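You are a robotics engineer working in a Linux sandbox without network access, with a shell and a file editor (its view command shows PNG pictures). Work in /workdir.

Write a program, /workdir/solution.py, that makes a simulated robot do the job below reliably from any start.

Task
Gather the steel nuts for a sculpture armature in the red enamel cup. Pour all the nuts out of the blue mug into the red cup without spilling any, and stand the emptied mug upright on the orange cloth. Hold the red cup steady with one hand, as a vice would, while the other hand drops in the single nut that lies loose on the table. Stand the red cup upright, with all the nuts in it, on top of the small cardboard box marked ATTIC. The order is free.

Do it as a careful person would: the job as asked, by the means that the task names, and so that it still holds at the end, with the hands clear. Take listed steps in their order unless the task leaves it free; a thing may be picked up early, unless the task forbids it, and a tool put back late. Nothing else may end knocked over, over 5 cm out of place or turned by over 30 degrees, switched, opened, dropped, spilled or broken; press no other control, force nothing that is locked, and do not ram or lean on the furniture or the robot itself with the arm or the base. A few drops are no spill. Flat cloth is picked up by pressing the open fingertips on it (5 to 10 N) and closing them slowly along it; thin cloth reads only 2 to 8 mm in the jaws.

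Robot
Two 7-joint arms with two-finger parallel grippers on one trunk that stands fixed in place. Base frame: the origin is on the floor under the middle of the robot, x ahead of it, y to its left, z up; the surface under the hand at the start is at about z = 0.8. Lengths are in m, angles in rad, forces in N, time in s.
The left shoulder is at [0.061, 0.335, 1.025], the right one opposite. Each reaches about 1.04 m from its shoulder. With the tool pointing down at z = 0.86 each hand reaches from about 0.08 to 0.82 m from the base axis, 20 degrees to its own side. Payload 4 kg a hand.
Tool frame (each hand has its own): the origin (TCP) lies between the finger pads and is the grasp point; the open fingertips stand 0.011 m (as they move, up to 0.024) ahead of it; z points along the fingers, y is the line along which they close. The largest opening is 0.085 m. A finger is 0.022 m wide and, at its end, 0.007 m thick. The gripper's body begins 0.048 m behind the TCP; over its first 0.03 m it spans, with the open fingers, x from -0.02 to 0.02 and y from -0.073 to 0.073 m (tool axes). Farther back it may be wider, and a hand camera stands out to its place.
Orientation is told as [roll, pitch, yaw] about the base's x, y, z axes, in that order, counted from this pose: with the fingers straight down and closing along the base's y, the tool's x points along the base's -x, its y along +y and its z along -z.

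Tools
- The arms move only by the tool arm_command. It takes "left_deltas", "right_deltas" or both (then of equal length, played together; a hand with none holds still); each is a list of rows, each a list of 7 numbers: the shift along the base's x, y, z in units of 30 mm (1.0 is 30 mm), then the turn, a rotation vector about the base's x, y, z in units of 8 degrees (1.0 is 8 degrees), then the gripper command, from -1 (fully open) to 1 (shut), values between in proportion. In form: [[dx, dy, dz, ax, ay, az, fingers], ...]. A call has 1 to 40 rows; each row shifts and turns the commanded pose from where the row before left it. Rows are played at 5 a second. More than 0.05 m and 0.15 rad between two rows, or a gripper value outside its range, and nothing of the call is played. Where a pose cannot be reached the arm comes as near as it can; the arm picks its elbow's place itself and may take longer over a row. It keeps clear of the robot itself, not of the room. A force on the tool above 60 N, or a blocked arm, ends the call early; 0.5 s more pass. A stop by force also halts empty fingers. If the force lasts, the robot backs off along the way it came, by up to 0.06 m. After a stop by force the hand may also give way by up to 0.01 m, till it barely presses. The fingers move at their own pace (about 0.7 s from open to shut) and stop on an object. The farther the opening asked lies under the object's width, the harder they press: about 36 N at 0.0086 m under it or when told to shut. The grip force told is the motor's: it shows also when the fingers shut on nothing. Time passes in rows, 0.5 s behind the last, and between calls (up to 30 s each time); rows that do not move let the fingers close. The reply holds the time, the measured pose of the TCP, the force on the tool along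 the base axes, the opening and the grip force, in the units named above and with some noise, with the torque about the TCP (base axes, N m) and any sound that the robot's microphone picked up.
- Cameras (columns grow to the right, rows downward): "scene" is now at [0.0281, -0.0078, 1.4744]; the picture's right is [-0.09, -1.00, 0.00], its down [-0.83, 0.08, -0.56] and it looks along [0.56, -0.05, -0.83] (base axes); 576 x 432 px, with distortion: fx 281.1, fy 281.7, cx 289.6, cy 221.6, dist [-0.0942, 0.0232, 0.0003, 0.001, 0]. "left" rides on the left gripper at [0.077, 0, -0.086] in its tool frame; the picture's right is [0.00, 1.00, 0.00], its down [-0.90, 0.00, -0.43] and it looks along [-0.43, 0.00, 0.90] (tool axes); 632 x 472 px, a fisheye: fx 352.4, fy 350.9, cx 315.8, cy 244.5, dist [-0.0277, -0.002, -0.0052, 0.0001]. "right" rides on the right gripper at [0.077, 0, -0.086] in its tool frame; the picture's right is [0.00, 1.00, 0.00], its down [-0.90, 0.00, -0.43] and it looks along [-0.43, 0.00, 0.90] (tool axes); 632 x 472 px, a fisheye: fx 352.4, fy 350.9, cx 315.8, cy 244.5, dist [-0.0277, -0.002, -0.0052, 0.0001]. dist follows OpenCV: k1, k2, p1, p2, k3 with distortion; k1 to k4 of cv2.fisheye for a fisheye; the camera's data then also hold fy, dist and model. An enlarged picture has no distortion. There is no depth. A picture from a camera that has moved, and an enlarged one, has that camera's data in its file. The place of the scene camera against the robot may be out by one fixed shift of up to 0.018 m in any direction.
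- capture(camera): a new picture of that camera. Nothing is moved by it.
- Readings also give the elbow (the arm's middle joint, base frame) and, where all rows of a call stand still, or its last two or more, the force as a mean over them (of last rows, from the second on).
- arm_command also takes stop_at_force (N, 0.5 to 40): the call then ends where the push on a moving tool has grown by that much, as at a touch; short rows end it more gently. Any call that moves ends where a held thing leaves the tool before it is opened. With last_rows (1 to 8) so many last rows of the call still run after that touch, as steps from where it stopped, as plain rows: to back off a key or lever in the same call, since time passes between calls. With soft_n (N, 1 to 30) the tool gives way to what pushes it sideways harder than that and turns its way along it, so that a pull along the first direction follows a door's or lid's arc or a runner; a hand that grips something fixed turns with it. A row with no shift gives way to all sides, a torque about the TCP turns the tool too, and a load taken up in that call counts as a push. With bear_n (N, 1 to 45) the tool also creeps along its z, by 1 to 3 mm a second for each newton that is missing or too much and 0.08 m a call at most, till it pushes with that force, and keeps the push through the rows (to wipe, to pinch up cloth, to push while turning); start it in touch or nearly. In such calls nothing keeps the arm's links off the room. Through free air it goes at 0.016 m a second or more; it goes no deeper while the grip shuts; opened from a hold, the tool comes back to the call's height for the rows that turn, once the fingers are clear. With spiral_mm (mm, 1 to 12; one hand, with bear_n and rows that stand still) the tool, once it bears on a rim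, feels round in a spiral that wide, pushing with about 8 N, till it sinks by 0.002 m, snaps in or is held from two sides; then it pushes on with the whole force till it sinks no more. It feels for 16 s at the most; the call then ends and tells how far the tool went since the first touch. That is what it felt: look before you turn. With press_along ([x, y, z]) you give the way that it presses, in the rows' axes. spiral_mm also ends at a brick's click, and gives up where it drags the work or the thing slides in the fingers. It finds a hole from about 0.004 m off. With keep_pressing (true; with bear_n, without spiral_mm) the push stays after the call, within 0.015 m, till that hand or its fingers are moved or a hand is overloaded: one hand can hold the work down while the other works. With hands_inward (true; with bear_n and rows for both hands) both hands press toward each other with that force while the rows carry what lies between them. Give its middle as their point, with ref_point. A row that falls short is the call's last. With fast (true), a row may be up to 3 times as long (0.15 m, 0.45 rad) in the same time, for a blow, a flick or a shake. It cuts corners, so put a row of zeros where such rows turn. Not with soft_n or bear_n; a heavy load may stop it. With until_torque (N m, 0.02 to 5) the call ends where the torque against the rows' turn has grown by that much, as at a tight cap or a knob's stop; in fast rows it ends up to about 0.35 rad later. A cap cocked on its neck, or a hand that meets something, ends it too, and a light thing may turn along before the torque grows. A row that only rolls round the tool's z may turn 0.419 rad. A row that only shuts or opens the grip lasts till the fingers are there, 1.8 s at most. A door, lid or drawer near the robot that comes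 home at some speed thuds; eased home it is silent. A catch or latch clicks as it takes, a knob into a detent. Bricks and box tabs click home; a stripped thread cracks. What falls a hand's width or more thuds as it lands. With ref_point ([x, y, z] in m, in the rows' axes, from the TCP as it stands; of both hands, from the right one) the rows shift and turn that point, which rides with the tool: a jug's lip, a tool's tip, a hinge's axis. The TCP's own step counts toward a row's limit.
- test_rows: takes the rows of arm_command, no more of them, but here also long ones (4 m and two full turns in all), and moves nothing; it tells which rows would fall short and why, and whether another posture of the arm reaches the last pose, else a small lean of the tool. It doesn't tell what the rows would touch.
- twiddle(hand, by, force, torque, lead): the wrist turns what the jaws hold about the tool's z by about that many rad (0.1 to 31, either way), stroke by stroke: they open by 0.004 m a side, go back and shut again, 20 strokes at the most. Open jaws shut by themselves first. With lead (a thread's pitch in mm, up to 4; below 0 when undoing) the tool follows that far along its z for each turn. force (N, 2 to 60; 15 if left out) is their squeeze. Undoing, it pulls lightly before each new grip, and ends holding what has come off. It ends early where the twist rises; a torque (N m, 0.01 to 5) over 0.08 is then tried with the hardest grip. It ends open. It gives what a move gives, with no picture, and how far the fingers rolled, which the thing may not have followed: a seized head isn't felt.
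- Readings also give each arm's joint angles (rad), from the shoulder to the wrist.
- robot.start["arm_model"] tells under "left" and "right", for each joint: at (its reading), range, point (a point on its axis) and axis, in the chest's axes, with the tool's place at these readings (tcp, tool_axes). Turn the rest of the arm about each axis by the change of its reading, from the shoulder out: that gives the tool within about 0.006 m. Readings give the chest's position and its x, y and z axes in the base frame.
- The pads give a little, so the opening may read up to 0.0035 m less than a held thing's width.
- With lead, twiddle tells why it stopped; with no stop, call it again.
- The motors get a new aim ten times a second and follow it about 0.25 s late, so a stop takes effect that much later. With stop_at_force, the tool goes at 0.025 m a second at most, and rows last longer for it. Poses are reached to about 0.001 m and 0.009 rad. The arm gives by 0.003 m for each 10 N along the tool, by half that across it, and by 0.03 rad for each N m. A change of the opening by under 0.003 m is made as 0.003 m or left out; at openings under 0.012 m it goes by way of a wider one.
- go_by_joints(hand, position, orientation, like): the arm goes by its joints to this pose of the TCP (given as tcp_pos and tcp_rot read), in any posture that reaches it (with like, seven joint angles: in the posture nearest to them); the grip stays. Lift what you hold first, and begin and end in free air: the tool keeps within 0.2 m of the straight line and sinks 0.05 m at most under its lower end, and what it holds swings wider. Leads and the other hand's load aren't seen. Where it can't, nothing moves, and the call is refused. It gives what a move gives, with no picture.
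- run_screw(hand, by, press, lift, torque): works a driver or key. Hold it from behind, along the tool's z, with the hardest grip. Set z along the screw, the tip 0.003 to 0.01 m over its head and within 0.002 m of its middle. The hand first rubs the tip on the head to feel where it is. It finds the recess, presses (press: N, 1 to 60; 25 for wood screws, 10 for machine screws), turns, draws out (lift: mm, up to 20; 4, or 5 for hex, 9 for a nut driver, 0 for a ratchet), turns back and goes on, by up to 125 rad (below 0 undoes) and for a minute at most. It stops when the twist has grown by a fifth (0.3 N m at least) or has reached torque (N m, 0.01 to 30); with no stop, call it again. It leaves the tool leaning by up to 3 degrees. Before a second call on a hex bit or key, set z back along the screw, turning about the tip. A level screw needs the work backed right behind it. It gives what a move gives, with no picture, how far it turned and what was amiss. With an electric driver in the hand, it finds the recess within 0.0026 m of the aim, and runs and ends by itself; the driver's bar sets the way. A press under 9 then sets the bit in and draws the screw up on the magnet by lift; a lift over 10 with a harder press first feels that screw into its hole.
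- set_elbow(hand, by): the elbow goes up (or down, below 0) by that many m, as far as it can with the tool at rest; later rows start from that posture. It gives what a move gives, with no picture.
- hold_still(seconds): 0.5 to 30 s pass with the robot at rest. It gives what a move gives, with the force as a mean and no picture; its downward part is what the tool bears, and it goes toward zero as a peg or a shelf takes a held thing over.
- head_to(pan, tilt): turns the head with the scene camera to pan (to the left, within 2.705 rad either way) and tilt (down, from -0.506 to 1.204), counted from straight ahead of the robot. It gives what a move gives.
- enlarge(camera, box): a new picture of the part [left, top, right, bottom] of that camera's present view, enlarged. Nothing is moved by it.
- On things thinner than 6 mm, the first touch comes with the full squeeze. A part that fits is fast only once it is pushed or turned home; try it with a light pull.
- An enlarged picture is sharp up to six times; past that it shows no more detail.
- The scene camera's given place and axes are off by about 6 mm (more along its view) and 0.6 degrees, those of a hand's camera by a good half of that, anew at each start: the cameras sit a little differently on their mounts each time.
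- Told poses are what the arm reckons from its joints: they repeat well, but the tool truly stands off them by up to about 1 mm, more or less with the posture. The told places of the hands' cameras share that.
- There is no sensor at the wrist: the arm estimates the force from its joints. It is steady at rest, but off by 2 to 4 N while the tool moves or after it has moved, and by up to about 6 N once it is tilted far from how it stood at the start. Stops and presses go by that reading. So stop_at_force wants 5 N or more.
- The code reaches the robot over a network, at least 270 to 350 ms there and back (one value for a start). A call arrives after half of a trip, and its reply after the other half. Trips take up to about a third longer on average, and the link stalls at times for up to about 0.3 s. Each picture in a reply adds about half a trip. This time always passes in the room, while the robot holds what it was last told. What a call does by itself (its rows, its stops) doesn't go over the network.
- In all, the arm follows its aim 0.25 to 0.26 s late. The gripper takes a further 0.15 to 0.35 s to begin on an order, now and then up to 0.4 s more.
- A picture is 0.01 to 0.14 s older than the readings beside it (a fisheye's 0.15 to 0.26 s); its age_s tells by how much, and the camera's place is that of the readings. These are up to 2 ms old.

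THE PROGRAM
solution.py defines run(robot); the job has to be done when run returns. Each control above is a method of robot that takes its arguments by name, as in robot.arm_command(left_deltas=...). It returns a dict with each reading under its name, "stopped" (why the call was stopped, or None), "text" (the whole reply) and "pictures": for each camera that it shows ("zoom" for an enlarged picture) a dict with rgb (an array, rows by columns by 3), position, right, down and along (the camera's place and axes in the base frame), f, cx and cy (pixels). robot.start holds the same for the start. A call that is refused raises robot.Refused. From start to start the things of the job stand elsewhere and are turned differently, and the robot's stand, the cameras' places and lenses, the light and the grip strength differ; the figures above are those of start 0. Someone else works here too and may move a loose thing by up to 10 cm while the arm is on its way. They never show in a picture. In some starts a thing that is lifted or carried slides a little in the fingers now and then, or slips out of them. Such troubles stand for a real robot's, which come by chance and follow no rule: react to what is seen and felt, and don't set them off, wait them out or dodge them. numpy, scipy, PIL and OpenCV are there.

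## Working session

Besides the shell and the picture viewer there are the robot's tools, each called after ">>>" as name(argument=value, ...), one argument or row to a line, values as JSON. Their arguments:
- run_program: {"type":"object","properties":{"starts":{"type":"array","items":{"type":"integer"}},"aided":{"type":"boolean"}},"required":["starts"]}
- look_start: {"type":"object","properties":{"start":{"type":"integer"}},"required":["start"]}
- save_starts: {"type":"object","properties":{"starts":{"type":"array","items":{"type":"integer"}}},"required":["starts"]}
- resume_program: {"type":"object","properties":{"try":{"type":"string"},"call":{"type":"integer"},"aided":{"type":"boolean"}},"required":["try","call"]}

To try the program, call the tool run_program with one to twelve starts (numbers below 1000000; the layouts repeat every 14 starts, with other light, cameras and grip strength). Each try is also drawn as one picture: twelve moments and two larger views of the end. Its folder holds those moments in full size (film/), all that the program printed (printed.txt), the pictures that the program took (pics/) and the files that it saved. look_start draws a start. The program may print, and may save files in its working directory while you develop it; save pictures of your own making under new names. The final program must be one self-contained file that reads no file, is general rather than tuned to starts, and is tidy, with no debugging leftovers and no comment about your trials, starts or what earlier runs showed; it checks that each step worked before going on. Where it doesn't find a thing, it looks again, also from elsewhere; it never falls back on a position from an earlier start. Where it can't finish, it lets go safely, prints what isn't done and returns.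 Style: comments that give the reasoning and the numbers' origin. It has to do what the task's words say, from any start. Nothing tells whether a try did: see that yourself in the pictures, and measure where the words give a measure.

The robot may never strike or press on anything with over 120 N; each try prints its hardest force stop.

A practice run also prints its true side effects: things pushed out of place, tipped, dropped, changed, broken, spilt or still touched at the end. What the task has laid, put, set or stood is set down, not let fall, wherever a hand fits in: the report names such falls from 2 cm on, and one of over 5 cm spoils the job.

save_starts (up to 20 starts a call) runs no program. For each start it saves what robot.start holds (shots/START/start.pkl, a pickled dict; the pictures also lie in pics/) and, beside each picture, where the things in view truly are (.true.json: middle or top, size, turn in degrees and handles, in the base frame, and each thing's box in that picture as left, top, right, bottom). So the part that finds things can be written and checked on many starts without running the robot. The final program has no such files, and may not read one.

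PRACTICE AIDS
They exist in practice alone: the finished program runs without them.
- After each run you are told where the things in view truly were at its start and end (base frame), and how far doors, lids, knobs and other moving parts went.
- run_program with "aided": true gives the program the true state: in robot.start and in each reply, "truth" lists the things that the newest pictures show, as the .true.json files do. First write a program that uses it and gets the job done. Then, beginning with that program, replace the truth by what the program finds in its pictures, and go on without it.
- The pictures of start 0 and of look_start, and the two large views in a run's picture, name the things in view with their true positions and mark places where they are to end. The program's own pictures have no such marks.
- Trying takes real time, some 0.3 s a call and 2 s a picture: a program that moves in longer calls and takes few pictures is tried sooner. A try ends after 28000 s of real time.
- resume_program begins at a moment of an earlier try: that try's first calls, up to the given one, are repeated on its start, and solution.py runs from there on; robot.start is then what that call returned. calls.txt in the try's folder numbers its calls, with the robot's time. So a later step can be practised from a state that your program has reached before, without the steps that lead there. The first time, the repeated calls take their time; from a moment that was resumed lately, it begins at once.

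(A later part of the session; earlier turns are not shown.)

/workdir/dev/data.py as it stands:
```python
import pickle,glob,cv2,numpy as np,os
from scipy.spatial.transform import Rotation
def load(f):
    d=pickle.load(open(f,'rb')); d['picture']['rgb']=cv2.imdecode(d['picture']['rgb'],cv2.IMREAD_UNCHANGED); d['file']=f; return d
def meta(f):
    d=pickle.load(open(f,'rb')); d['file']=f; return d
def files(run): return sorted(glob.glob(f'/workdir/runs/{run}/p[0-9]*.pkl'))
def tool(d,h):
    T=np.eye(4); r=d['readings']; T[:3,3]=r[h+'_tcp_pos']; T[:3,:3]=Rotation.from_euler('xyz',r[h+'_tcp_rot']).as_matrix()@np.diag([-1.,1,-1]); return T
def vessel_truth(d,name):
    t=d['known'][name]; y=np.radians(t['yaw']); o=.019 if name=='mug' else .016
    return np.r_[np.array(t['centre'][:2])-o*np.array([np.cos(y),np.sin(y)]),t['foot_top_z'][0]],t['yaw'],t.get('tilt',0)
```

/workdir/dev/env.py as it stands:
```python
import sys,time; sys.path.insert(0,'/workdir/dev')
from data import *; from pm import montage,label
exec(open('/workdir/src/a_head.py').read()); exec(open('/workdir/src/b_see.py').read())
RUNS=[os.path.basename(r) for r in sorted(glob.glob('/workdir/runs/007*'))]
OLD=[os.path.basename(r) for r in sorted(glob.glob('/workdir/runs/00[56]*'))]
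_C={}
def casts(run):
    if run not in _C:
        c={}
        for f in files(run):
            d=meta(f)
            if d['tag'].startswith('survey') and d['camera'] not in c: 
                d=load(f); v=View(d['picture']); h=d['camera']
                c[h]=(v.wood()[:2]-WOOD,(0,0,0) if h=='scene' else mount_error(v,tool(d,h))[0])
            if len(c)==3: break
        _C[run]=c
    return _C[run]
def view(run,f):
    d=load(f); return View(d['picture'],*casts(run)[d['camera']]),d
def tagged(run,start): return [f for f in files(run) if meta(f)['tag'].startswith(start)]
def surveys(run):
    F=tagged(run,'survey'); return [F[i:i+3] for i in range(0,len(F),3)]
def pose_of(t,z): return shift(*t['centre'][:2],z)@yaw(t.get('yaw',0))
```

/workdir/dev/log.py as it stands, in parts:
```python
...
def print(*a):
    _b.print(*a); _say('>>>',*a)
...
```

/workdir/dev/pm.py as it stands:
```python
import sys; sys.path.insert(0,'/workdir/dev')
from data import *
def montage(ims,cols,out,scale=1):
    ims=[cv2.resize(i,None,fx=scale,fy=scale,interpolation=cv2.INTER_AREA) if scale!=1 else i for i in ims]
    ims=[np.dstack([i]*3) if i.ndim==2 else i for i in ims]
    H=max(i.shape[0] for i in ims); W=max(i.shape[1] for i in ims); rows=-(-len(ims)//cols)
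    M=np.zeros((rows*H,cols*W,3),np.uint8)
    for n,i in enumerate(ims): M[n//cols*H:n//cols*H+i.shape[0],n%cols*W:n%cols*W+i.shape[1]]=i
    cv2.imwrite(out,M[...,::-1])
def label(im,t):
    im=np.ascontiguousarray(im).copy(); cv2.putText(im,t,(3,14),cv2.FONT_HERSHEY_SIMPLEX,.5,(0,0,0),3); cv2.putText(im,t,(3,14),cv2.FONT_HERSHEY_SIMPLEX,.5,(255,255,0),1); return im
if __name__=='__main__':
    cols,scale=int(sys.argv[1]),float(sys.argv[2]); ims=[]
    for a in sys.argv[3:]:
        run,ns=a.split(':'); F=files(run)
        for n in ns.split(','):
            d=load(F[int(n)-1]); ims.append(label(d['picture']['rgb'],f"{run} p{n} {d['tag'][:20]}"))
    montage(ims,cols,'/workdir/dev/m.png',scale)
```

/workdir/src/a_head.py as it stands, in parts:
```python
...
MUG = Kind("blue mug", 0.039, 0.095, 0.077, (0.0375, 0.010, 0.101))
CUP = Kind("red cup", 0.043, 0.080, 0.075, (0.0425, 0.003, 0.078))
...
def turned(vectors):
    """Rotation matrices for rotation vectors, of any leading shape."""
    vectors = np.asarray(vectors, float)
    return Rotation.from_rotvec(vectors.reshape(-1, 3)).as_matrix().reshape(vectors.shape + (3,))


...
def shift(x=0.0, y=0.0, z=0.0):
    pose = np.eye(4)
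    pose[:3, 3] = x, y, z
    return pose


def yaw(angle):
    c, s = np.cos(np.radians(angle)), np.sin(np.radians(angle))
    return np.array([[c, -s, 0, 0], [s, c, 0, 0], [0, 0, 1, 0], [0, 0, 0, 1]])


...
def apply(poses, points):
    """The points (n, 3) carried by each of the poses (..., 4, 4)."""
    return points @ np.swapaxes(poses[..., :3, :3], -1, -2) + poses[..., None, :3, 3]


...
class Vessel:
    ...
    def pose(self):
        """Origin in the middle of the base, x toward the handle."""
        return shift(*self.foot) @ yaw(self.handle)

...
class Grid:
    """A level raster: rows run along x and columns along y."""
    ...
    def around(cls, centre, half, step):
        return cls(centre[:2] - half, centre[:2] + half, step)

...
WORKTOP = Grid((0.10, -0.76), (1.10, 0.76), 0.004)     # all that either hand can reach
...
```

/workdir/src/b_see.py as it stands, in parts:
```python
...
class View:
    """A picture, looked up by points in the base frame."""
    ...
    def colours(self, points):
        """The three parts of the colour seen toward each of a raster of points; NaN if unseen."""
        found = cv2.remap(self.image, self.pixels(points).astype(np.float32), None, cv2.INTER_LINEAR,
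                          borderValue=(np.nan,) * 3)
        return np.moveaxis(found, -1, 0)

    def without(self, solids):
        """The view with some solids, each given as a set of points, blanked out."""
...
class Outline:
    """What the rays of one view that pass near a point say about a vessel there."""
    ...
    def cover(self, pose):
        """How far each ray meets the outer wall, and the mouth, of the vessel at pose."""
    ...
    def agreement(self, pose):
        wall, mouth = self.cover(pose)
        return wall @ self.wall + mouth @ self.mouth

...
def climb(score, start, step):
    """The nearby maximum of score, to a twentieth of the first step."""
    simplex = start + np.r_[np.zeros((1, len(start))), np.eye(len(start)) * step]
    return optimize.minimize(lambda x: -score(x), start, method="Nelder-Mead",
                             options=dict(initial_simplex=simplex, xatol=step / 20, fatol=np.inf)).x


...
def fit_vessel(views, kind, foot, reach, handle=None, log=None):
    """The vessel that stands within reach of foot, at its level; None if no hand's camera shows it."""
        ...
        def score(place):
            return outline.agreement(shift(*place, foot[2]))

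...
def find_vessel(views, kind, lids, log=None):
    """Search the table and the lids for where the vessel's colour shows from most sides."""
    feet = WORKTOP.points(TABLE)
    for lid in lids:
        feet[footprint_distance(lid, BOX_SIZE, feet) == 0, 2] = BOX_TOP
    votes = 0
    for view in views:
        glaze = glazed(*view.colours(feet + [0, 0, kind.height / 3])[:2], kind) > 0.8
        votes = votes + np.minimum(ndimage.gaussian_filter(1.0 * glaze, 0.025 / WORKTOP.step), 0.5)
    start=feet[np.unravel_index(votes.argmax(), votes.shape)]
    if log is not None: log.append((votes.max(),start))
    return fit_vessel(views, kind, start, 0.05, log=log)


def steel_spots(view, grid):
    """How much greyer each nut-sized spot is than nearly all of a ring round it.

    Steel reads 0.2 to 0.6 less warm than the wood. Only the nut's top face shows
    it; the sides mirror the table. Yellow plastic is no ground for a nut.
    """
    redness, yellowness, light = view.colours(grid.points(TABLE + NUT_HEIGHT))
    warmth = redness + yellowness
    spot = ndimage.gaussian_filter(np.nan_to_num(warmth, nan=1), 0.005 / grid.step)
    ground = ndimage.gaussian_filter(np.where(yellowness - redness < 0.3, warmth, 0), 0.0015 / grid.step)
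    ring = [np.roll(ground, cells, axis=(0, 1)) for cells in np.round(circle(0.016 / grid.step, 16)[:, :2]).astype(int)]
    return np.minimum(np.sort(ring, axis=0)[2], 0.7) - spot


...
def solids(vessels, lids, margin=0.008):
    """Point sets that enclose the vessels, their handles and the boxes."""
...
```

```bash
cd /workdir; python3 - <<'E'
s=open('src/b_see.py').read()
s=s.replace("np.minimum(ndimage.gaussian_filter(1.0 * glaze, 0.025 / WORKTOP.step), 0.5)","np.sqrt(ndimage.gaussian_filter(1.0 * glaze, 0.025 / WORKTOP.step))")
s=s.replace('''def steel_spots(''','''def fit_held(view, kind, pose):
    """The pose of a vessel in the hand that view is from, which may have slid and tilted from pose."""
    outline = Outline(view, kind, apply(pose, np.array([[0, 0, 0.7 * kind.height]]))[0], 0.01)

    def moved(change):
        """Shifted and tilted about the rim's middle; a tilt counts by what it does 5 cm from there."""
        turn = shift(*change[:3])
        turn[:3, :3] = turned(np.r_[change[3:] / 0.05, 0])
        return pose @ shift(z=kind.height) @ turn @ shift(z=-kind.height)

    area = np.sum(outline.cover(pose))
    best = np.zeros(5)
    for _ in range(2):
        best = climb(lambda change: outline.agreement(moved(change)) / area - PRIOR * change @ change, best, 0.004)
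    return moved(best), outline.agreement(moved(best)) / area, outline.agreement(pose) / area


PRIOR=100
def steel_spots(''')
open('src/b_see.py','w').write(s)
E
cat > dev/t27.py <<'E'
exec(open('/workdir/dev/env.py').read())
from collections import defaultdict
S=defaultdict(list); rng=np.random.default_rng(0); FALSE=[]
for run in RUNS:
    prev=None; grip=None
    for f in files(run):
        m=meta(f); tag=m['tag']
        k=k+1 if tag==prev else 0; prev=tag; job=None; blank=[]
        if tag.startswith('corrected') and 'take_mug' in tag: job=(MUG,f'reach{k}')
        elif tag.startswith('corrected') and 'take_cup' in tag: job=(CUP,f'take{k}')
        elif tag.startswith('corrected') and 'drop_in' in tag: job=(CUP,f'hold{k}')
        elif tag.startswith('clamp'):
            job=(MUG if 'take_mug' in tag else CUP,'clamp'+tag[5:11])
            if job[0] is MUG: ft,y,_=vessel_truth(m,'mug'); grip=np.linalg.inv(tool(m,'right'))@shift(*ft)@yaw(y)
        elif tag.startswith('pour') and m['camera']!='scene' and k<6: job=(CUP,f'pour{k}{m["camera"]}'); blank=solids([(tool(m,'right')@grip,MUG)],[],.003)
        if not job: continue
        kind,name=job; v,d=view(run,f); nm='mug' if kind is MUG else 'enamel mug'; v=v.without(blank)
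        foot=vessel_truth(d,nm)[0]; log=[]
        fit_vessel([v],kind,foot+[.006,-.007,0],.02,0,log); q,p=log[0]
        a=foot-v.origin; a[2]=0; a/=np.linalg.norm(a); e=(p-foot)*1000
        S[kind.name,name].append([e@a,e@[-a[1],a[0],0],q])
        if np.linalg.norm(e)>10: print('  ',run,os.path.basename(f),kind.name,name,np.round(e),np.round(q,2))
        a=rng.uniform(0,7); log=[]; off=rng.uniform(.06,.12)*np.array([np.cos(a),np.sin(a),0])
        fit_vessel([v],kind,foot+off,.02,0,log); q,p=log[0]
        if np.linalg.norm(p-foot-off)<.02: FALSE.append((round(q,2),run,os.path.basename(f),kind.name))
for k in sorted(S):
    A=np.array(S[k]); print(k,len(A),'mean',np.round(A[:,:2].mean(0),1),'sd',np.round(A[:,:2].std(0),1),'max',np.round(abs(A[:,:2]).max(0),1),'firm min',np.round(A[:,2:].min(0),2),'med',np.round(np.median(A[:,2:],0),2))
print(len(FALSE),sorted(FALSE)[::-1][:6])
E
cat > dev/t28.py <<'E'
exec(open('/workdir/dev/env.py').read())
PRIOR=float(sys.argv[1])
for run in RUNS:
    grip=None; out=[]
    for f in files(run):
        m=meta(f); tag=m['tag']
        if tag.startswith('clamp<take<'):
            kind=MUG if 'take_mug' in tag else CUP; nm='mug' if kind is MUG else 'enamel mug'; h=m['camera']
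            ft,y,_=vessel_truth(m,nm); grip=np.linalg.inv(tool(m,h))@shift(*ft)@yaw(y); print(run[4:],*out); out=[]
        if tag.startswith(('pour','stand','locate_lid')) and m['camera']==h and m['readings'][h+'_finger_gap']>.004:
            t=[t for t in m['truth'] if t['name']==nm]
            if not t: continue
            t=t[0]; v,d=view(run,f); p0=tool(m,h)@grip; p,q,q0=fit_held(v,kind,p0)
            c=lambda p:apply(p,np.array([[.019 if kind is MUG else .016,0,kind.height/2]]))[0]
            tl=lambda p:np.degrees(np.arccos(min(1,p[2,2])))
            out.append(f"| {np.linalg.norm(c(p0)-t['centre'])*1000:.0f}>{np.linalg.norm(c(p)-t['centre'])*1000:.0f} t{t['tilt']:.0f}:{tl(p0):.0f}>{tl(p):.0f} q{q0:.2f}>{q:.2f}")
    print(run[4:],*out)
E
export OMP_NUM_THREADS=1; (python3 dev/t27.py > /tmp/a.txt 2>&1 &  python3 dev/t28.py 100 > /tmp/b.txt 2>&1; wait); cat /tmp/a.txt /tmp/b.txt
```

```text
   007_start24 p019_left.pkl red cup pour5left [-20. -32.   0.] 0.08
('blue mug', 'clamp<take<') 12 mean [0.2 0.5] sd [0.6 0.8] max [1.5 1.8] firm min [0.23] med [0.43]
('blue mug', 'reach0') 12 mean [2.3 0.3] sd [0.8 1.2] max [3.6 3.8] firm min [0.11] med [0.6]
('blue mug', 'reach1') 12 mean [-0. -0.] sd [1. 1.] max [1.5 2.9] firm min [0.41] med [0.61]
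('blue mug', 'reach2') 12 mean [ 0.3 -0. ] sd [0.8 0.6] max [1.3 1.7] firm min [0.24] med [0.53]
('blue mug', 'reach3') 12 mean [-0.1  0.4] sd [0.6 0.8] max [1.  2.1] firm min [0.23] med [0.43]
('red cup', 'clamp<drop_') 12 mean [-0.3  0.3] sd [1.8 2.1] max [3.6 4.1] firm min [0.21] med [0.25]
('red cup', 'clamp<take<') 12 mean [0.7 0.4] sd [1.9 2.5] max [3.8 5. ] firm min [0.26] med [0.33]
('red cup', 'hold0') 12 mean [-3.2  0.3] sd [2.2 2.3] max [6.5 4.7] firm min [0.25] med [0.48]
('red cup', 'hold1') 12 mean [-2.  -0.2] sd [3.1 2.3] max [7.3 4.3] firm min [0.38] med [0.42]
('red cup', 'hold2') 12 mean [-1.   0.1] sd [2.6 2.2] max [5.3 4.1] firm min [0.35] med [0.38]
('red cup', 'hold3') 12 mean [-0.2  0.5] sd [2.2 2.5] max [4.8 4.6] firm min [0.23] med [0.25]
('red cup', 'pour1left') 12 mean [2.8 1.5] sd [2.9 1.7] max [8.7 5.2] firm min [0.23] med [0.52]
('red cup', 'pour2right') 12 mean [1.9 0.1] sd [1.4 1.2] max [5.  2.9] firm min [0.22] med [0.24]
('red cup', 'pour3left') 12 mean [2.8 1.4] sd [2.8 1.6] max [8.5 5. ] firm min [0.24] med [0.52]
('red cup', 'pour4right') 12 mean [0.1 0.1] sd [1. 2.] max [2.  3.8] firm min [0.16] med [0.45]
('red cup', 'pour5left') 12 mean [5.7 0.8] sd [10.   3.4] max [37.4  8.7] firm min [0.08] med [0.31]
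('red cup', 'take0') 12 mean [-1.9  0.1] sd [2.2 2.7] max [6.2 5.6] firm min [0.35] med [0.53]
('red cup', 'take1') 12 mean [-1.  0.] sd [2.2 2.5] max [5.4 5.1] firm min [0.35] med [0.45]
('red cup', 'take2') 12 mean [-0.6  0.2] sd [2.4 2.6] max [5.9 4.7] firm min [0.34] med [0.46]
('red cup', 'take3') 12 mean [0.8 0.4] sd [2.1 2.8] max [4.3 4.9] firm min [0.25] med [0.31]
3 [(np.float64(0.05), '007_start14', 'p013_right.pkl', 'blue mug'), (np.float64(0.0), '007_start22', 'p018_right.pkl', 'red cup'), (np.float64(-0.05), '007_start19', 'p013_right.pkl', 'blue mug')]
start14
start14 | 1>2 t0:0>2 q0.81>0.81 | 0>1 t60:60>60 q0.65>0.66 | 1>51 t130:130>138 q0.14>1.17 | 0>2 t0:0>2 q0.84>0.84 | 1>6 t0:0>6 q0.76>0.78 | 1>5 t0:0>5 q0.79>0.81
start14 | 0>2 t1:0>1 q0.66>0.66 | 3>1 t5:1>4 q0.66>0.71 | 5>3 t5:0>4 q0.68>0.75
start15
start15 | 0>3 t0:0>4 q0.80>0.81 | 1>2 t60:60>60 q0.71>0.72 | 1>34 t130:130>115 q0.10>0.65 | 1>5 t0:0>5 q0.81>0.82 | 1>50 t0:0>30 q0.81>1.30 | 0>6 t0:0>6 q0.80>0.83
start15 | 0>3 t1:0>1 q0.76>0.77 | 5>4 t6:1>5 q0.69>0.76 | 5>5 t5:0>4 q0.64>0.70
start16
start16 | 1>43 t0:0>22 q0.82>1.20 | 3>3 t59:60>60 q0.39>0.39 | 3>48 t129:130>134 q0.08>0.75 | 4>44 t0:0>21 q0.80>1.10 | 4>2 t0:0>1 q0.80>0.82 | 5>3 t1:1>1 q0.73>0.76
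start16 | 0>1 t0:0>1 q0.68>0.68 | 4>2 t5:1>5 q0.68>0.73 | 5>3 t7:0>7 q0.54>0.64
start17
start17 | 1>3 t0:0>1 q0.79>0.81 | 2>4 t59:60>62 q0.61>0.63 | 2>44 t130:130>134 q0.13>1.45 | 1>2 t0:0>1 q0.85>0.85 | 1>6 t0:0>3 q0.84>0.86 | 1>54 t0:0>17 q0.82>1.88
start17 | 0>5 t0:0>1 q0.72>0.79 | 6>7 t6:0>7 q0.72>0.77 | 6>4 t5:0>6 q0.71>0.75
start18
start18 | 1>2 t0:0>1 q0.78>0.79 | 1>45 t60:60>63 q0.56>1.40 | 3>48 t127:130>136 q0.11>1.12 | 4>3 t5:0>3 q0.82>0.83 | 4>2 t5:0>4 q0.82>0.83 | 5>52 t5:0>17 q0.79>1.83
start18 | 0>2 t0:0>1 q0.73>0.74 | 4>3 t6:1>5 q0.64>0.72 | 4>5 t5:0>4 q0.61>0.70
start19
start19 | 0>2 t0:0>1 q0.82>0.83 | 0>44 t60:60>75 q0.54>0.98 | 1>44 t130:130>135 q0.14>0.97 | 3>2 t1:0>1 q0.81>0.82 | 3>3 t0:0>1 q0.79>0.80 | 4>3 t0:0>1 q0.78>0.80
start19 | 1>4 t1:0>1 q0.71>0.76 | 6>4 t6:1>4 q0.72>0.80 | 5>5 t6:0>5 q0.67>0.78
start21
start21 | 1>1 t0:0>1 q0.81>0.81 | 1>2 t60:60>62 q0.51>0.53 | 0>42 t130:130>136 q0.18>1.48 | 1>2 t1:0>0 q0.82>0.83 | 1>1 t0:0>1 q0.83>0.84 | 1>52 t1:1>17 q0.81>1.69
start21 | 2>2 t1:0>1 q0.74>0.79 | 2>1 t6:1>5 q0.74>0.78 | 3>3 t5:0>4 q0.64>0.69
start22
start22 | 0>1 t0:0>1 q0.76>0.77 | 0>2 t60:60>59 q0.72>0.72 | 1>42 t130:130>130 q0.07>0.90 | 0>1 t0:0>0 q0.83>0.84 | 1>3 t0:0>1 q0.83>0.83 | 0>2 t1:0>1 q0.81>0.82
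start22 | 0>2 t0:0>0 q0.64>0.65 | 5>4 t6:0>5 q0.62>0.66 | 5>6 t6:0>4 q0.62>0.66
start24
start24 | 0>2 t0:0>1 q0.78>0.78 | 1>3 t60:60>59 q0.58>0.60 | 1>31 t130:130>123 q0.09>0.44 | 0>2 t0:0>1 q0.82>0.83 | 1>3 t0:0>1 q0.81>0.82 | 1>3 t0:0>1 q0.79>0.80
start24 | 1>4 t1:0>1 q0.66>0.68 | 3>3 t5:1>4 q0.69>0.76 | 3>3 t5:0>3 q0.64>0.71
start25
start25 | 1>2 t1:0>2 q0.82>0.82 | 1>3 t60:60>61 q0.68>0.69 | 2>37 t130:130>115 q0.08>0.60 | 1>2 t0:0>1 q0.84>0.85 | 1>2 t0:0>1 q0.83>0.85 | 0>2 t1:1>1 q0.82>0.84
start25 | 0>1 t1:0>1 q0.73>0.74 | 3>2 t5:1>5 q0.68>0.77 | 4>2 t5:1>5 q0.64>0.75
start26
start26 | 1>2 t0:1>1 q0.80>0.80 | 3>1 t58:60>59 q0.70>0.72 | 6>30 t125:130>126 q0.26>0.66 | 8>3 t8:0>4 q0.77>0.83 | 7>2 t8:0>3 q0.78>0.83 | 8>2 t8:0>4 q0.77>0.83
start26 | 0>3 t0:0>1 q0.75>0.77 | 10>7 t9:0>11 q0.52>0.72 | 15>15 t15:0>21 q0.20>0.59
start27
start27 | 1>2 t0:0>1 q0.81>0.82 | 1>3 t60:60>59 q0.62>0.63 | 0>49 t130:130>138 q0.21>1.49 | 0>2 t0:0>1 q0.83>0.84 | 2>3 t0:0>3 q0.82>0.85 | 1>4 t0:0>3 q0.79>0.81
start27 | 0>4 t0:0>2 q0.63>0.67 | 5>4 t6:0>5 q0.67>0.72 | 6>4 t5:0>4 q0.67>0.70
```

```bash
cd /workdir; python3 - <<'E'
s=open('src/b_see.py').read()
a=s.index("    area = np.sum(outline.cover(pose))\n    best"); b=s.index("PRIOR=100")
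s=s[:a]+'''    def score(change):
        wall, mouth = outline.cover(moved(change))
        return (wall @ outline.wall + mouth @ outline.mouth) / max(area, (wall + mouth).sum()) - PRIOR * change @ change

    area, best = np.sum(outline.cover(pose)), np.zeros(5)
    for _ in range(2):
        best = climb(score, best, 0.004)
    return moved(best), score(best), score(0 * best)


'''+s[b:]
open('src/b_see.py','w').write(s)
E
export OMP_NUM_THREADS=1; (python3 dev/t28.py 200 > /tmp/a.txt 2>&1 &  python3 dev/t28.py 60 > /tmp/b.txt 2>&1; wait); grep '|' /tmp/a.txt; echo; grep '|' /tmp/b.txt; python3 dev/pm.py 4 0.6 007_start26:16,18,26,60,63,66,68 007_start16:18
```

```text
start14 | 1>2 t0:0>1 q0.81>0.81 | 0>1 t60:60>60 q0.65>0.66 | 1>30 t130:130>121 q0.14>0.27 | 0>1 t0:0>1 q0.84>0.84 | 1>6 t0:0>5 q0.76>0.78 | 1>5 t0:0>5 q0.79>0.80
start14 | 0>2 t1:0>1 q0.66>0.66 | 3>1 t5:1>4 q0.66>0.71 | 5>2 t5:0>3 q0.68>0.74
start15 | 0>2 t0:0>2 q0.80>0.81 | 1>2 t60:60>60 q0.71>0.72 | 1>29 t130:130>123 q0.10>0.24 | 1>4 t0:0>4 q0.81>0.82 | 1>5 t0:0>5 q0.81>0.83 | 0>5 t0:0>5 q0.80>0.82
start15 | 0>3 t1:0>1 q0.76>0.77 | 5>3 t6:1>4 q0.69>0.75 | 5>4 t5:0>4 q0.64>0.69
start16 | 1>1 t0:0>0 q0.82>0.82 | 3>2 t59:60>60 q0.39>0.39 | 3>17 t129:130>131 q0.08>0.15 | 4>2 t0:0>1 q0.80>0.82 | 4>2 t0:0>1 q0.80>0.82 | 5>3 t1:1>0 q0.73>0.75
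start16 | 0>1 t0:0>1 q0.68>0.68 | 4>2 t5:1>4 q0.68>0.72 | 5>3 t7:0>6 q0.54>0.63
start17 | 1>3 t0:0>1 q0.79>0.81 | 2>4 t59:60>61 q0.61>0.62 | 2>33 t130:130>124 q0.13>0.36 | 1>2 t0:0>0 q0.85>0.85 | 1>5 t0:0>2 q0.84>0.85 | 1>12 t0:0>9 q0.82>0.87
start17 | 0>5 t0:0>1 q0.72>0.78 | 6>4 t6:0>5 q0.72>0.76 | 6>4 t5:0>5 q0.71>0.74
start18 | 1>2 t0:0>1 q0.78>0.78 | 1>0 t60:60>60 q0.56>0.57 | 3>30 t127:130>119 q0.11>0.18 | 4>3 t5:0>3 q0.82>0.83 | 4>2 t5:0>3 q0.82>0.83 | 5>2 t5:0>6 q0.79>0.82
start18 | 0>2 t0:0>1 q0.73>0.73 | 4>3 t6:1>5 q0.64>0.71 | 4>4 t5:0>3 q0.61>0.69
start19 | 0>2 t0:0>1 q0.82>0.83 | 0>1 t60:60>59 q0.54>0.54 | 1>23 t130:130>131 q0.14>0.20 | 3>2 t1:0>1 q0.81>0.82 | 3>3 t0:0>0 q0.79>0.80 | 4>3 t0:0>0 q0.78>0.80
start19 | 1>4 t1:0>1 q0.71>0.76 | 6>3 t6:1>4 q0.72>0.79 | 5>4 t6:0>3 q0.67>0.76
start21 | 1>1 t0:0>1 q0.81>0.81 | 1>1 t60:60>61 q0.51>0.53 | 0>34 t130:130>120 q0.18>0.39 | 1>2 t1:0>0 q0.82>0.83 | 1>1 t0:0>1 q0.83>0.84 | 1>7 t1:1>5 q0.81>0.84
start21 | 2>2 t1:0>1 q0.74>0.78 | 2>1 t6:1>4 q0.74>0.77 | 3>3 t5:0>4 q0.64>0.69
start22 | 0>1 t0:0>1 q0.76>0.77 | 0>2 t60:60>59 q0.72>0.72 | 1>26 t130:130>125 q0.07>0.20 | 0>1 t0:0>0 q0.83>0.84 | 1>2 t0:0>1 q0.83>0.83 | 0>2 t1:0>1 q0.81>0.82
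start22 | 0>2 t0:0>0 q0.64>0.65 | 5>4 t6:0>4 q0.62>0.66 | 5>5 t6:0>4 q0.62>0.66
start24 | 0>2 t0:0>1 q0.78>0.78 | 1>3 t60:60>60 q0.58>0.60 | 1>26 t130:130>124 q0.09>0.20 | 0>2 t0:0>1 q0.82>0.83 | 1>3 t0:0>1 q0.81>0.82 | 1>3 t0:0>1 q0.79>0.80
start24 | 1>3 t1:0>1 q0.66>0.68 | 3>3 t5:1>4 q0.69>0.75 | 3>2 t5:0>3 q0.64>0.70
start25 | 1>2 t1:0>2 q0.82>0.82 | 1>3 t60:60>61 q0.68>0.69 | 2>39 t130:130>119 q0.08>0.28 | 1>2 t0:0>1 q0.84>0.85 | 1>2 t0:0>0 q0.83>0.85 | 0>2 t1:1>0 q0.82>0.84
start25 | 0>1 t1:0>1 q0.73>0.73 | 3>2 t5:1>4 q0.68>0.76 | 4>1 t5:1>4 q0.64>0.74
start26 | 1>2 t0:1>0 q0.80>0.80 | 3>1 t58:60>59 q0.70>0.72 | 6>18 t125:130>126 q0.26>0.38 | 8>4 t8:0>2 q0.77>0.82 | 7>3 t8:0>2 q0.78>0.83 | 8>3 t8:0>3 q0.77>0.82
start26 | 0>3 t0:0>1 q0.75>0.77 | 10>6 t9:0>10 q0.52>0.70 | 15>10 t15:0>17 q0.20>0.52
start27 | 1>2 t0:0>1 q0.81>0.82 | 1>2 t60:60>59 q0.62>0.63 | 0>39 t130:130>122 q0.21>0.35 | 0>2 t0:0>1 q0.83>0.84 | 2>3 t0:0>2 q0.82>0.85 | 1>3 t0:0>3 q0.79>0.81
start27 | 0>4 t0:0>2 q0.63>0.67 | 5>4 t6:0>4 q0.67>0.71 | 6>4 t5:0>3 q0.67>0.70

start14 | 1>2 t0:0>1 q0.81>0.81 | 0>1 t60:60>60 q0.65>0.66 | 1>48 t130:130>114 q0.14>0.43 | 0>2 t0:0>2 q0.84>0.84 | 1>6 t0:0>6 q0.76>0.78 | 1>6 t0:0>6 q0.79>0.81
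start14 | 0>2 t1:0>1 q0.66>0.66 | 3>2 t5:1>4 q0.66>0.71 | 5>3 t5:0>4 q0.68>0.75
start15 | 0>3 t0:0>4 q0.80>0.81 | 1>2 t60:60>60 q0.71>0.72 | 1>50 t130:130>112 q0.10>0.39 | 1>5 t0:0>6 q0.81>0.82 | 1>13 t0:0>15 q0.81>0.84 | 0>6 t0:0>6 q0.80>0.82
start15 | 0>3 t1:0>1 q0.76>0.77 | 5>3 t6:1>5 q0.69>0.75 | 5>5 t5:0>4 q0.64>0.70
start16 | 1>1 t0:0>1 q0.82>0.82 | 3>3 t59:60>60 q0.39>0.39 | 3>67 t129:130>135 q0.08>0.31 | 4>2 t0:0>1 q0.80>0.82 | 4>2 t0:0>0 q0.80>0.82 | 5>3 t1:1>1 q0.73>0.76
start16 | 0>2 t0:0>1 q0.68>0.68 | 4>2 t5:1>5 q0.68>0.72 | 5>3 t7:0>7 q0.54>0.64
start17 | 1>3 t0:0>1 q0.79>0.81 | 2>4 t59:60>61 q0.61>0.62 | 2>57 t130:130>117 q0.13>0.52 | 1>2 t0:0>0 q0.85>0.85 | 1>6 t0:0>3 q0.84>0.86 | 1>27 t0:0>17 q0.82>0.90
start17 | 0>5 t0:0>1 q0.72>0.78 | 6>4 t6:0>5 q0.72>0.76 | 6>4 t5:0>5 q0.71>0.75
start18 | 1>3 t0:0>0 q0.78>0.78 | 1>1 t60:60>60 q0.56>0.57 | 3>47 t127:130>113 q0.11>0.30 | 4>3 t5:0>4 q0.82>0.83 | 4>2 t5:0>4 q0.82>0.83 | 5>26 t5:0>18 q0.79>0.88
start18 | 0>2 t0:0>2 q0.73>0.74 | 4>3 t6:1>5 q0.64>0.72 | 4>5 t5:0>4 q0.61>0.69
start19 | 0>3 t0:0>2 q0.82>0.83 | 0>2 t60:60>57 q0.54>0.54 | 1>38 t130:130>141 q0.14>0.30 | 3>2 t1:0>2 q0.81>0.82 | 3>3 t0:0>1 q0.79>0.80 | 4>3 t0:0>1 q0.78>0.80
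start19 | 1>5 t1:0>1 q0.71>0.76 | 6>3 t6:1>5 q0.72>0.79 | 5>5 t6:0>5 q0.67>0.77
start21 | 1>2 t0:0>1 q0.81>0.81 | 1>2 t60:60>62 q0.51>0.53 | 0>45 t130:130>118 q0.18>0.51 | 1>2 t1:0>0 q0.82>0.83 | 1>1 t0:0>1 q0.83>0.84 | 1>31 t1:1>20 q0.81>0.87
start21 | 2>2 t1:0>1 q0.74>0.79 | 2>1 t6:1>5 q0.74>0.77 | 3>3 t5:0>4 q0.64>0.69
start22 | 0>1 t0:0>1 q0.76>0.77 | 0>3 t60:60>59 q0.72>0.72 | 1>39 t130:130>119 q0.07>0.31 | 0>1 t0:0>0 q0.83>0.84 | 1>3 t0:0>1 q0.83>0.83 | 0>2 t1:0>1 q0.81>0.82
start22 | 0>2 t0:0>0 q0.64>0.65 | 5>4 t6:0>5 q0.62>0.66 | 5>6 t6:0>5 q0.62>0.66
start24 | 0>2 t0:0>1 q0.78>0.78 | 1>3 t60:60>59 q0.58>0.60 | 1>36 t130:130>120 q0.09>0.30 | 0>2 t0:0>1 q0.82>0.83 | 1>3 t0:0>1 q0.81>0.82 | 1>3 t0:0>1 q0.79>0.80
start24 | 1>3 t1:0>1 q0.66>0.68 | 3>3 t5:1>4 q0.69>0.76 | 3>3 t5:0>3 q0.64>0.70
start25 | 1>2 t1:0>2 q0.82>0.82 | 1>3 t60:60>61 q0.68>0.69 | 2>57 t130:130>114 q0.08>0.46 | 1>2 t0:0>1 q0.84>0.85 | 1>2 t0:0>1 q0.83>0.85 | 0>2 t1:1>1 q0.82>0.84
start25 | 0>1 t1:0>1 q0.73>0.74 | 3>2 t5:1>5 q0.68>0.77 | 4>2 t5:1>5 q0.64>0.74
start26 | 1>2 t0:1>1 q0.80>0.80 | 3>1 t58:60>59 q0.70>0.72 | 6>21 t125:130>126 q0.26>0.41 | 8>3 t8:0>5 q0.77>0.83 | 7>2 t8:0>4 q0.78>0.83 | 8>1 t8:0>5 q0.77>0.83
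start26 | 0>3 t0:0>1 q0.75>0.77 | 10>7 t9:0>11 q0.52>0.71 | 15>21 t15:0>24 q0.20>0.57
start27 | 1>2 t0:0>1 q0.81>0.82 | 1>2 t60:60>59 q0.62>0.63 | 0>76 t130:130>121 q0.21>0.54 | 0>2 t0:0>1 q0.83>0.84 | 2>3 t0:0>3 q0.82>0.85 | 1>4 t0:0>3 q0.79>0.81
start27 | 0>4 t0:0>2 q0.63>0.67 | 5>4 t6:0>5 q0.67>0.71 | 6>4 t5:0>4 q0.67>0.70
```

View /workdir/dev/m.png

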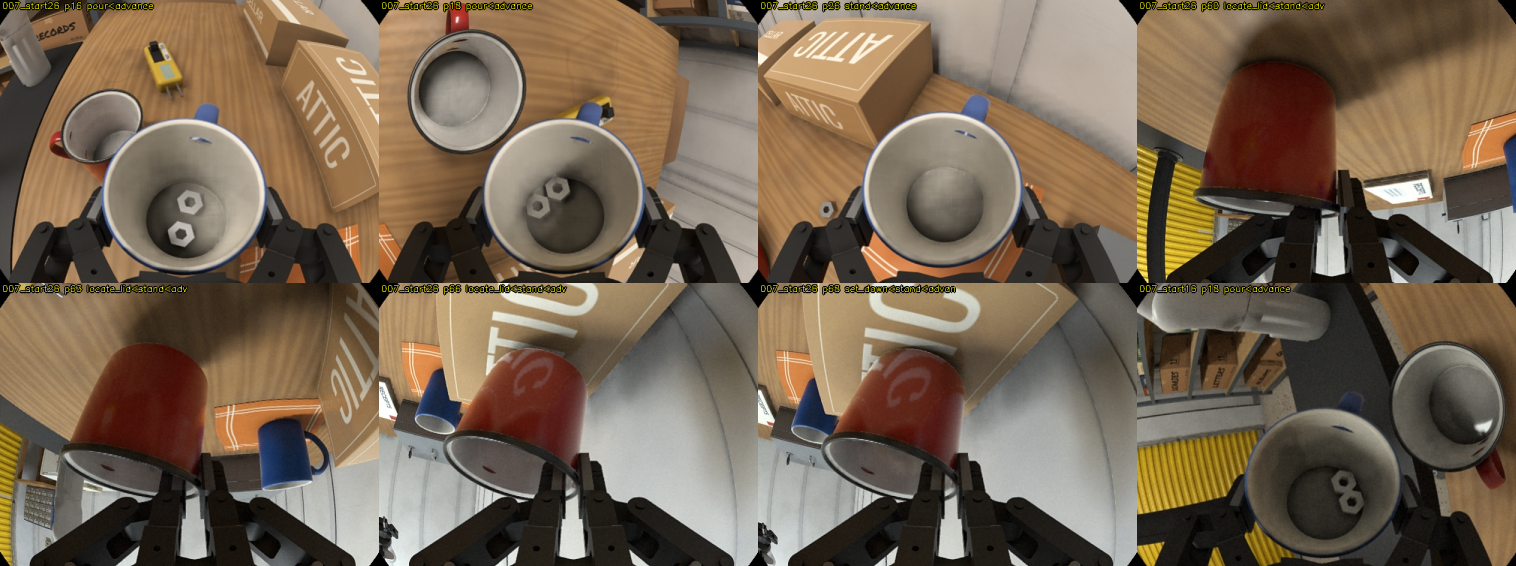

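```bash
cd /workdir; cat >> src/b_see.py <<'E'


def bottom_edges(view, kind, pose):
    points = Grid.around(np.zeros(2), 0.03, 0.001).points(0.012)
    eye = (view.origin - pose[:3, 3]) @ pose[:3, :3]
    at_rim = points + (eye - points) * (kind.height - 0.012) / (eye[2] - 0.012)
    shown = (np.linalg.norm(points[..., :2], axis=-1) < 0.022) & (np.linalg.norm(at_rim[..., :2], axis=-1) < kind.radius - 0.009)
    light = view.colours(points @ pose[:3, :3].T + pose[:3, 3])[2]
    detail = np.abs(ndimage.gaussian_filter(light, 1) - ndimage.gaussian_filter(light, 3))
    return np.percentile(detail[shown], 95), shown.mean(), detail * shown
E
cat > dev/t29.py <<'E'
exec(open('/workdir/dev/env.py').read())
ims=[]
for run in RUNS+OLD:
    out=[]; h=None
    for f in files(run):
        m=meta(f); tag=m['tag']
        if tag.startswith('clamp<take<take_mug'):
            h=m['camera']; ft,y,_=vessel_truth(m,'mug'); grip=np.linalg.inv(tool(m,h))@shift(*ft)@yaw(y)
        if h and (tag.startswith(('pour','stand','clamp<take<take_mug'))) and m['camera']==h and m['readings'][h+'_finger_gap']>.07:
            p=tool(m,h)@grip
            if p[2,2]<.9: continue
            d=load(f); v=View(d['picture'],(0,0),casts(run)[h][1] if run in RUNS else (0,0,0))
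            e,s,im=bottom_edges(v,MUG,p); out.append(f'{tag[:2]}{e:.3f}')
    print(run,*out,round(s,2))
E
python3 dev/t29.py
```

```text
007_start14 cl0.224 po0.167 st0.033 st0.032 st0.029 0.3
007_start15 cl0.172 po0.138 st0.029 st0.027 st0.027 0.3
007_start16 cl0.359 po0.318 st0.069 st0.067 st0.034 0.41
007_start17 cl0.220 po0.231 st0.033 st0.033 st0.028 0.36
007_start18 cl0.239 po0.275 st0.058 st0.057 st0.032 0.31
007_start19 cl0.325 po0.305 st0.036 st0.030 st0.030 0.41
007_start21 cl0.284 po0.285 st0.033 st0.032 st0.026 0.37
007_start22 cl0.299 po0.326 st0.036 st0.031 st0.030 0.37
007_start24 cl0.301 po0.337 st0.041 st0.027 st0.026 0.37
007_start25 cl0.271 po0.255 st0.032 st0.028 st0.028 0.36
007_start26 cl0.343 po0.375 st0.132 st0.256 st0.237 0.41
007_start27 cl0.244 po0.257 st0.039 st0.031 st0.029 0.34
005_start1 cl0.225 po0.200 st0.029 st0.027 st0.029 0.33
005_start2 cl0.338 po0.308 st0.067 st0.067 st0.032 0.41
005_start3 cl0.195 po0.220 st0.034 st0.032 st0.030 0.32
006_start10 cl0.268 po0.320 st0.035 st0.030 st0.028 0.33
006_start11 cl0.203 po0.179 st0.034 st0.031 st0.029 0.32
006_start12 cl0.294 po0.277 st0.037 st0.031 st0.033 0.41
006_start13 cl0.214 po0.225 st0.029 st0.029 st0.027 0.32
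006_start4 cl0.204 po0.238 st0.045 st0.041 st0.030 0.33
006_start5 cl0.324 cl0.225 po0.207 st0.032 st0.034 st0.032 0.32
006_start6 cl0.287 po0.293 st0.039 st0.031 st0.030 0.41
006_start7 cl0.208 po0.208 st0.033 st0.032 st0.032 0.33
006_start8 cl0.240 po0.273 st0.037 st0.030 st0.031 0.32
006_start9 cl0.234 po0.289 st0.039 st0.028 st0.028 0.34
```

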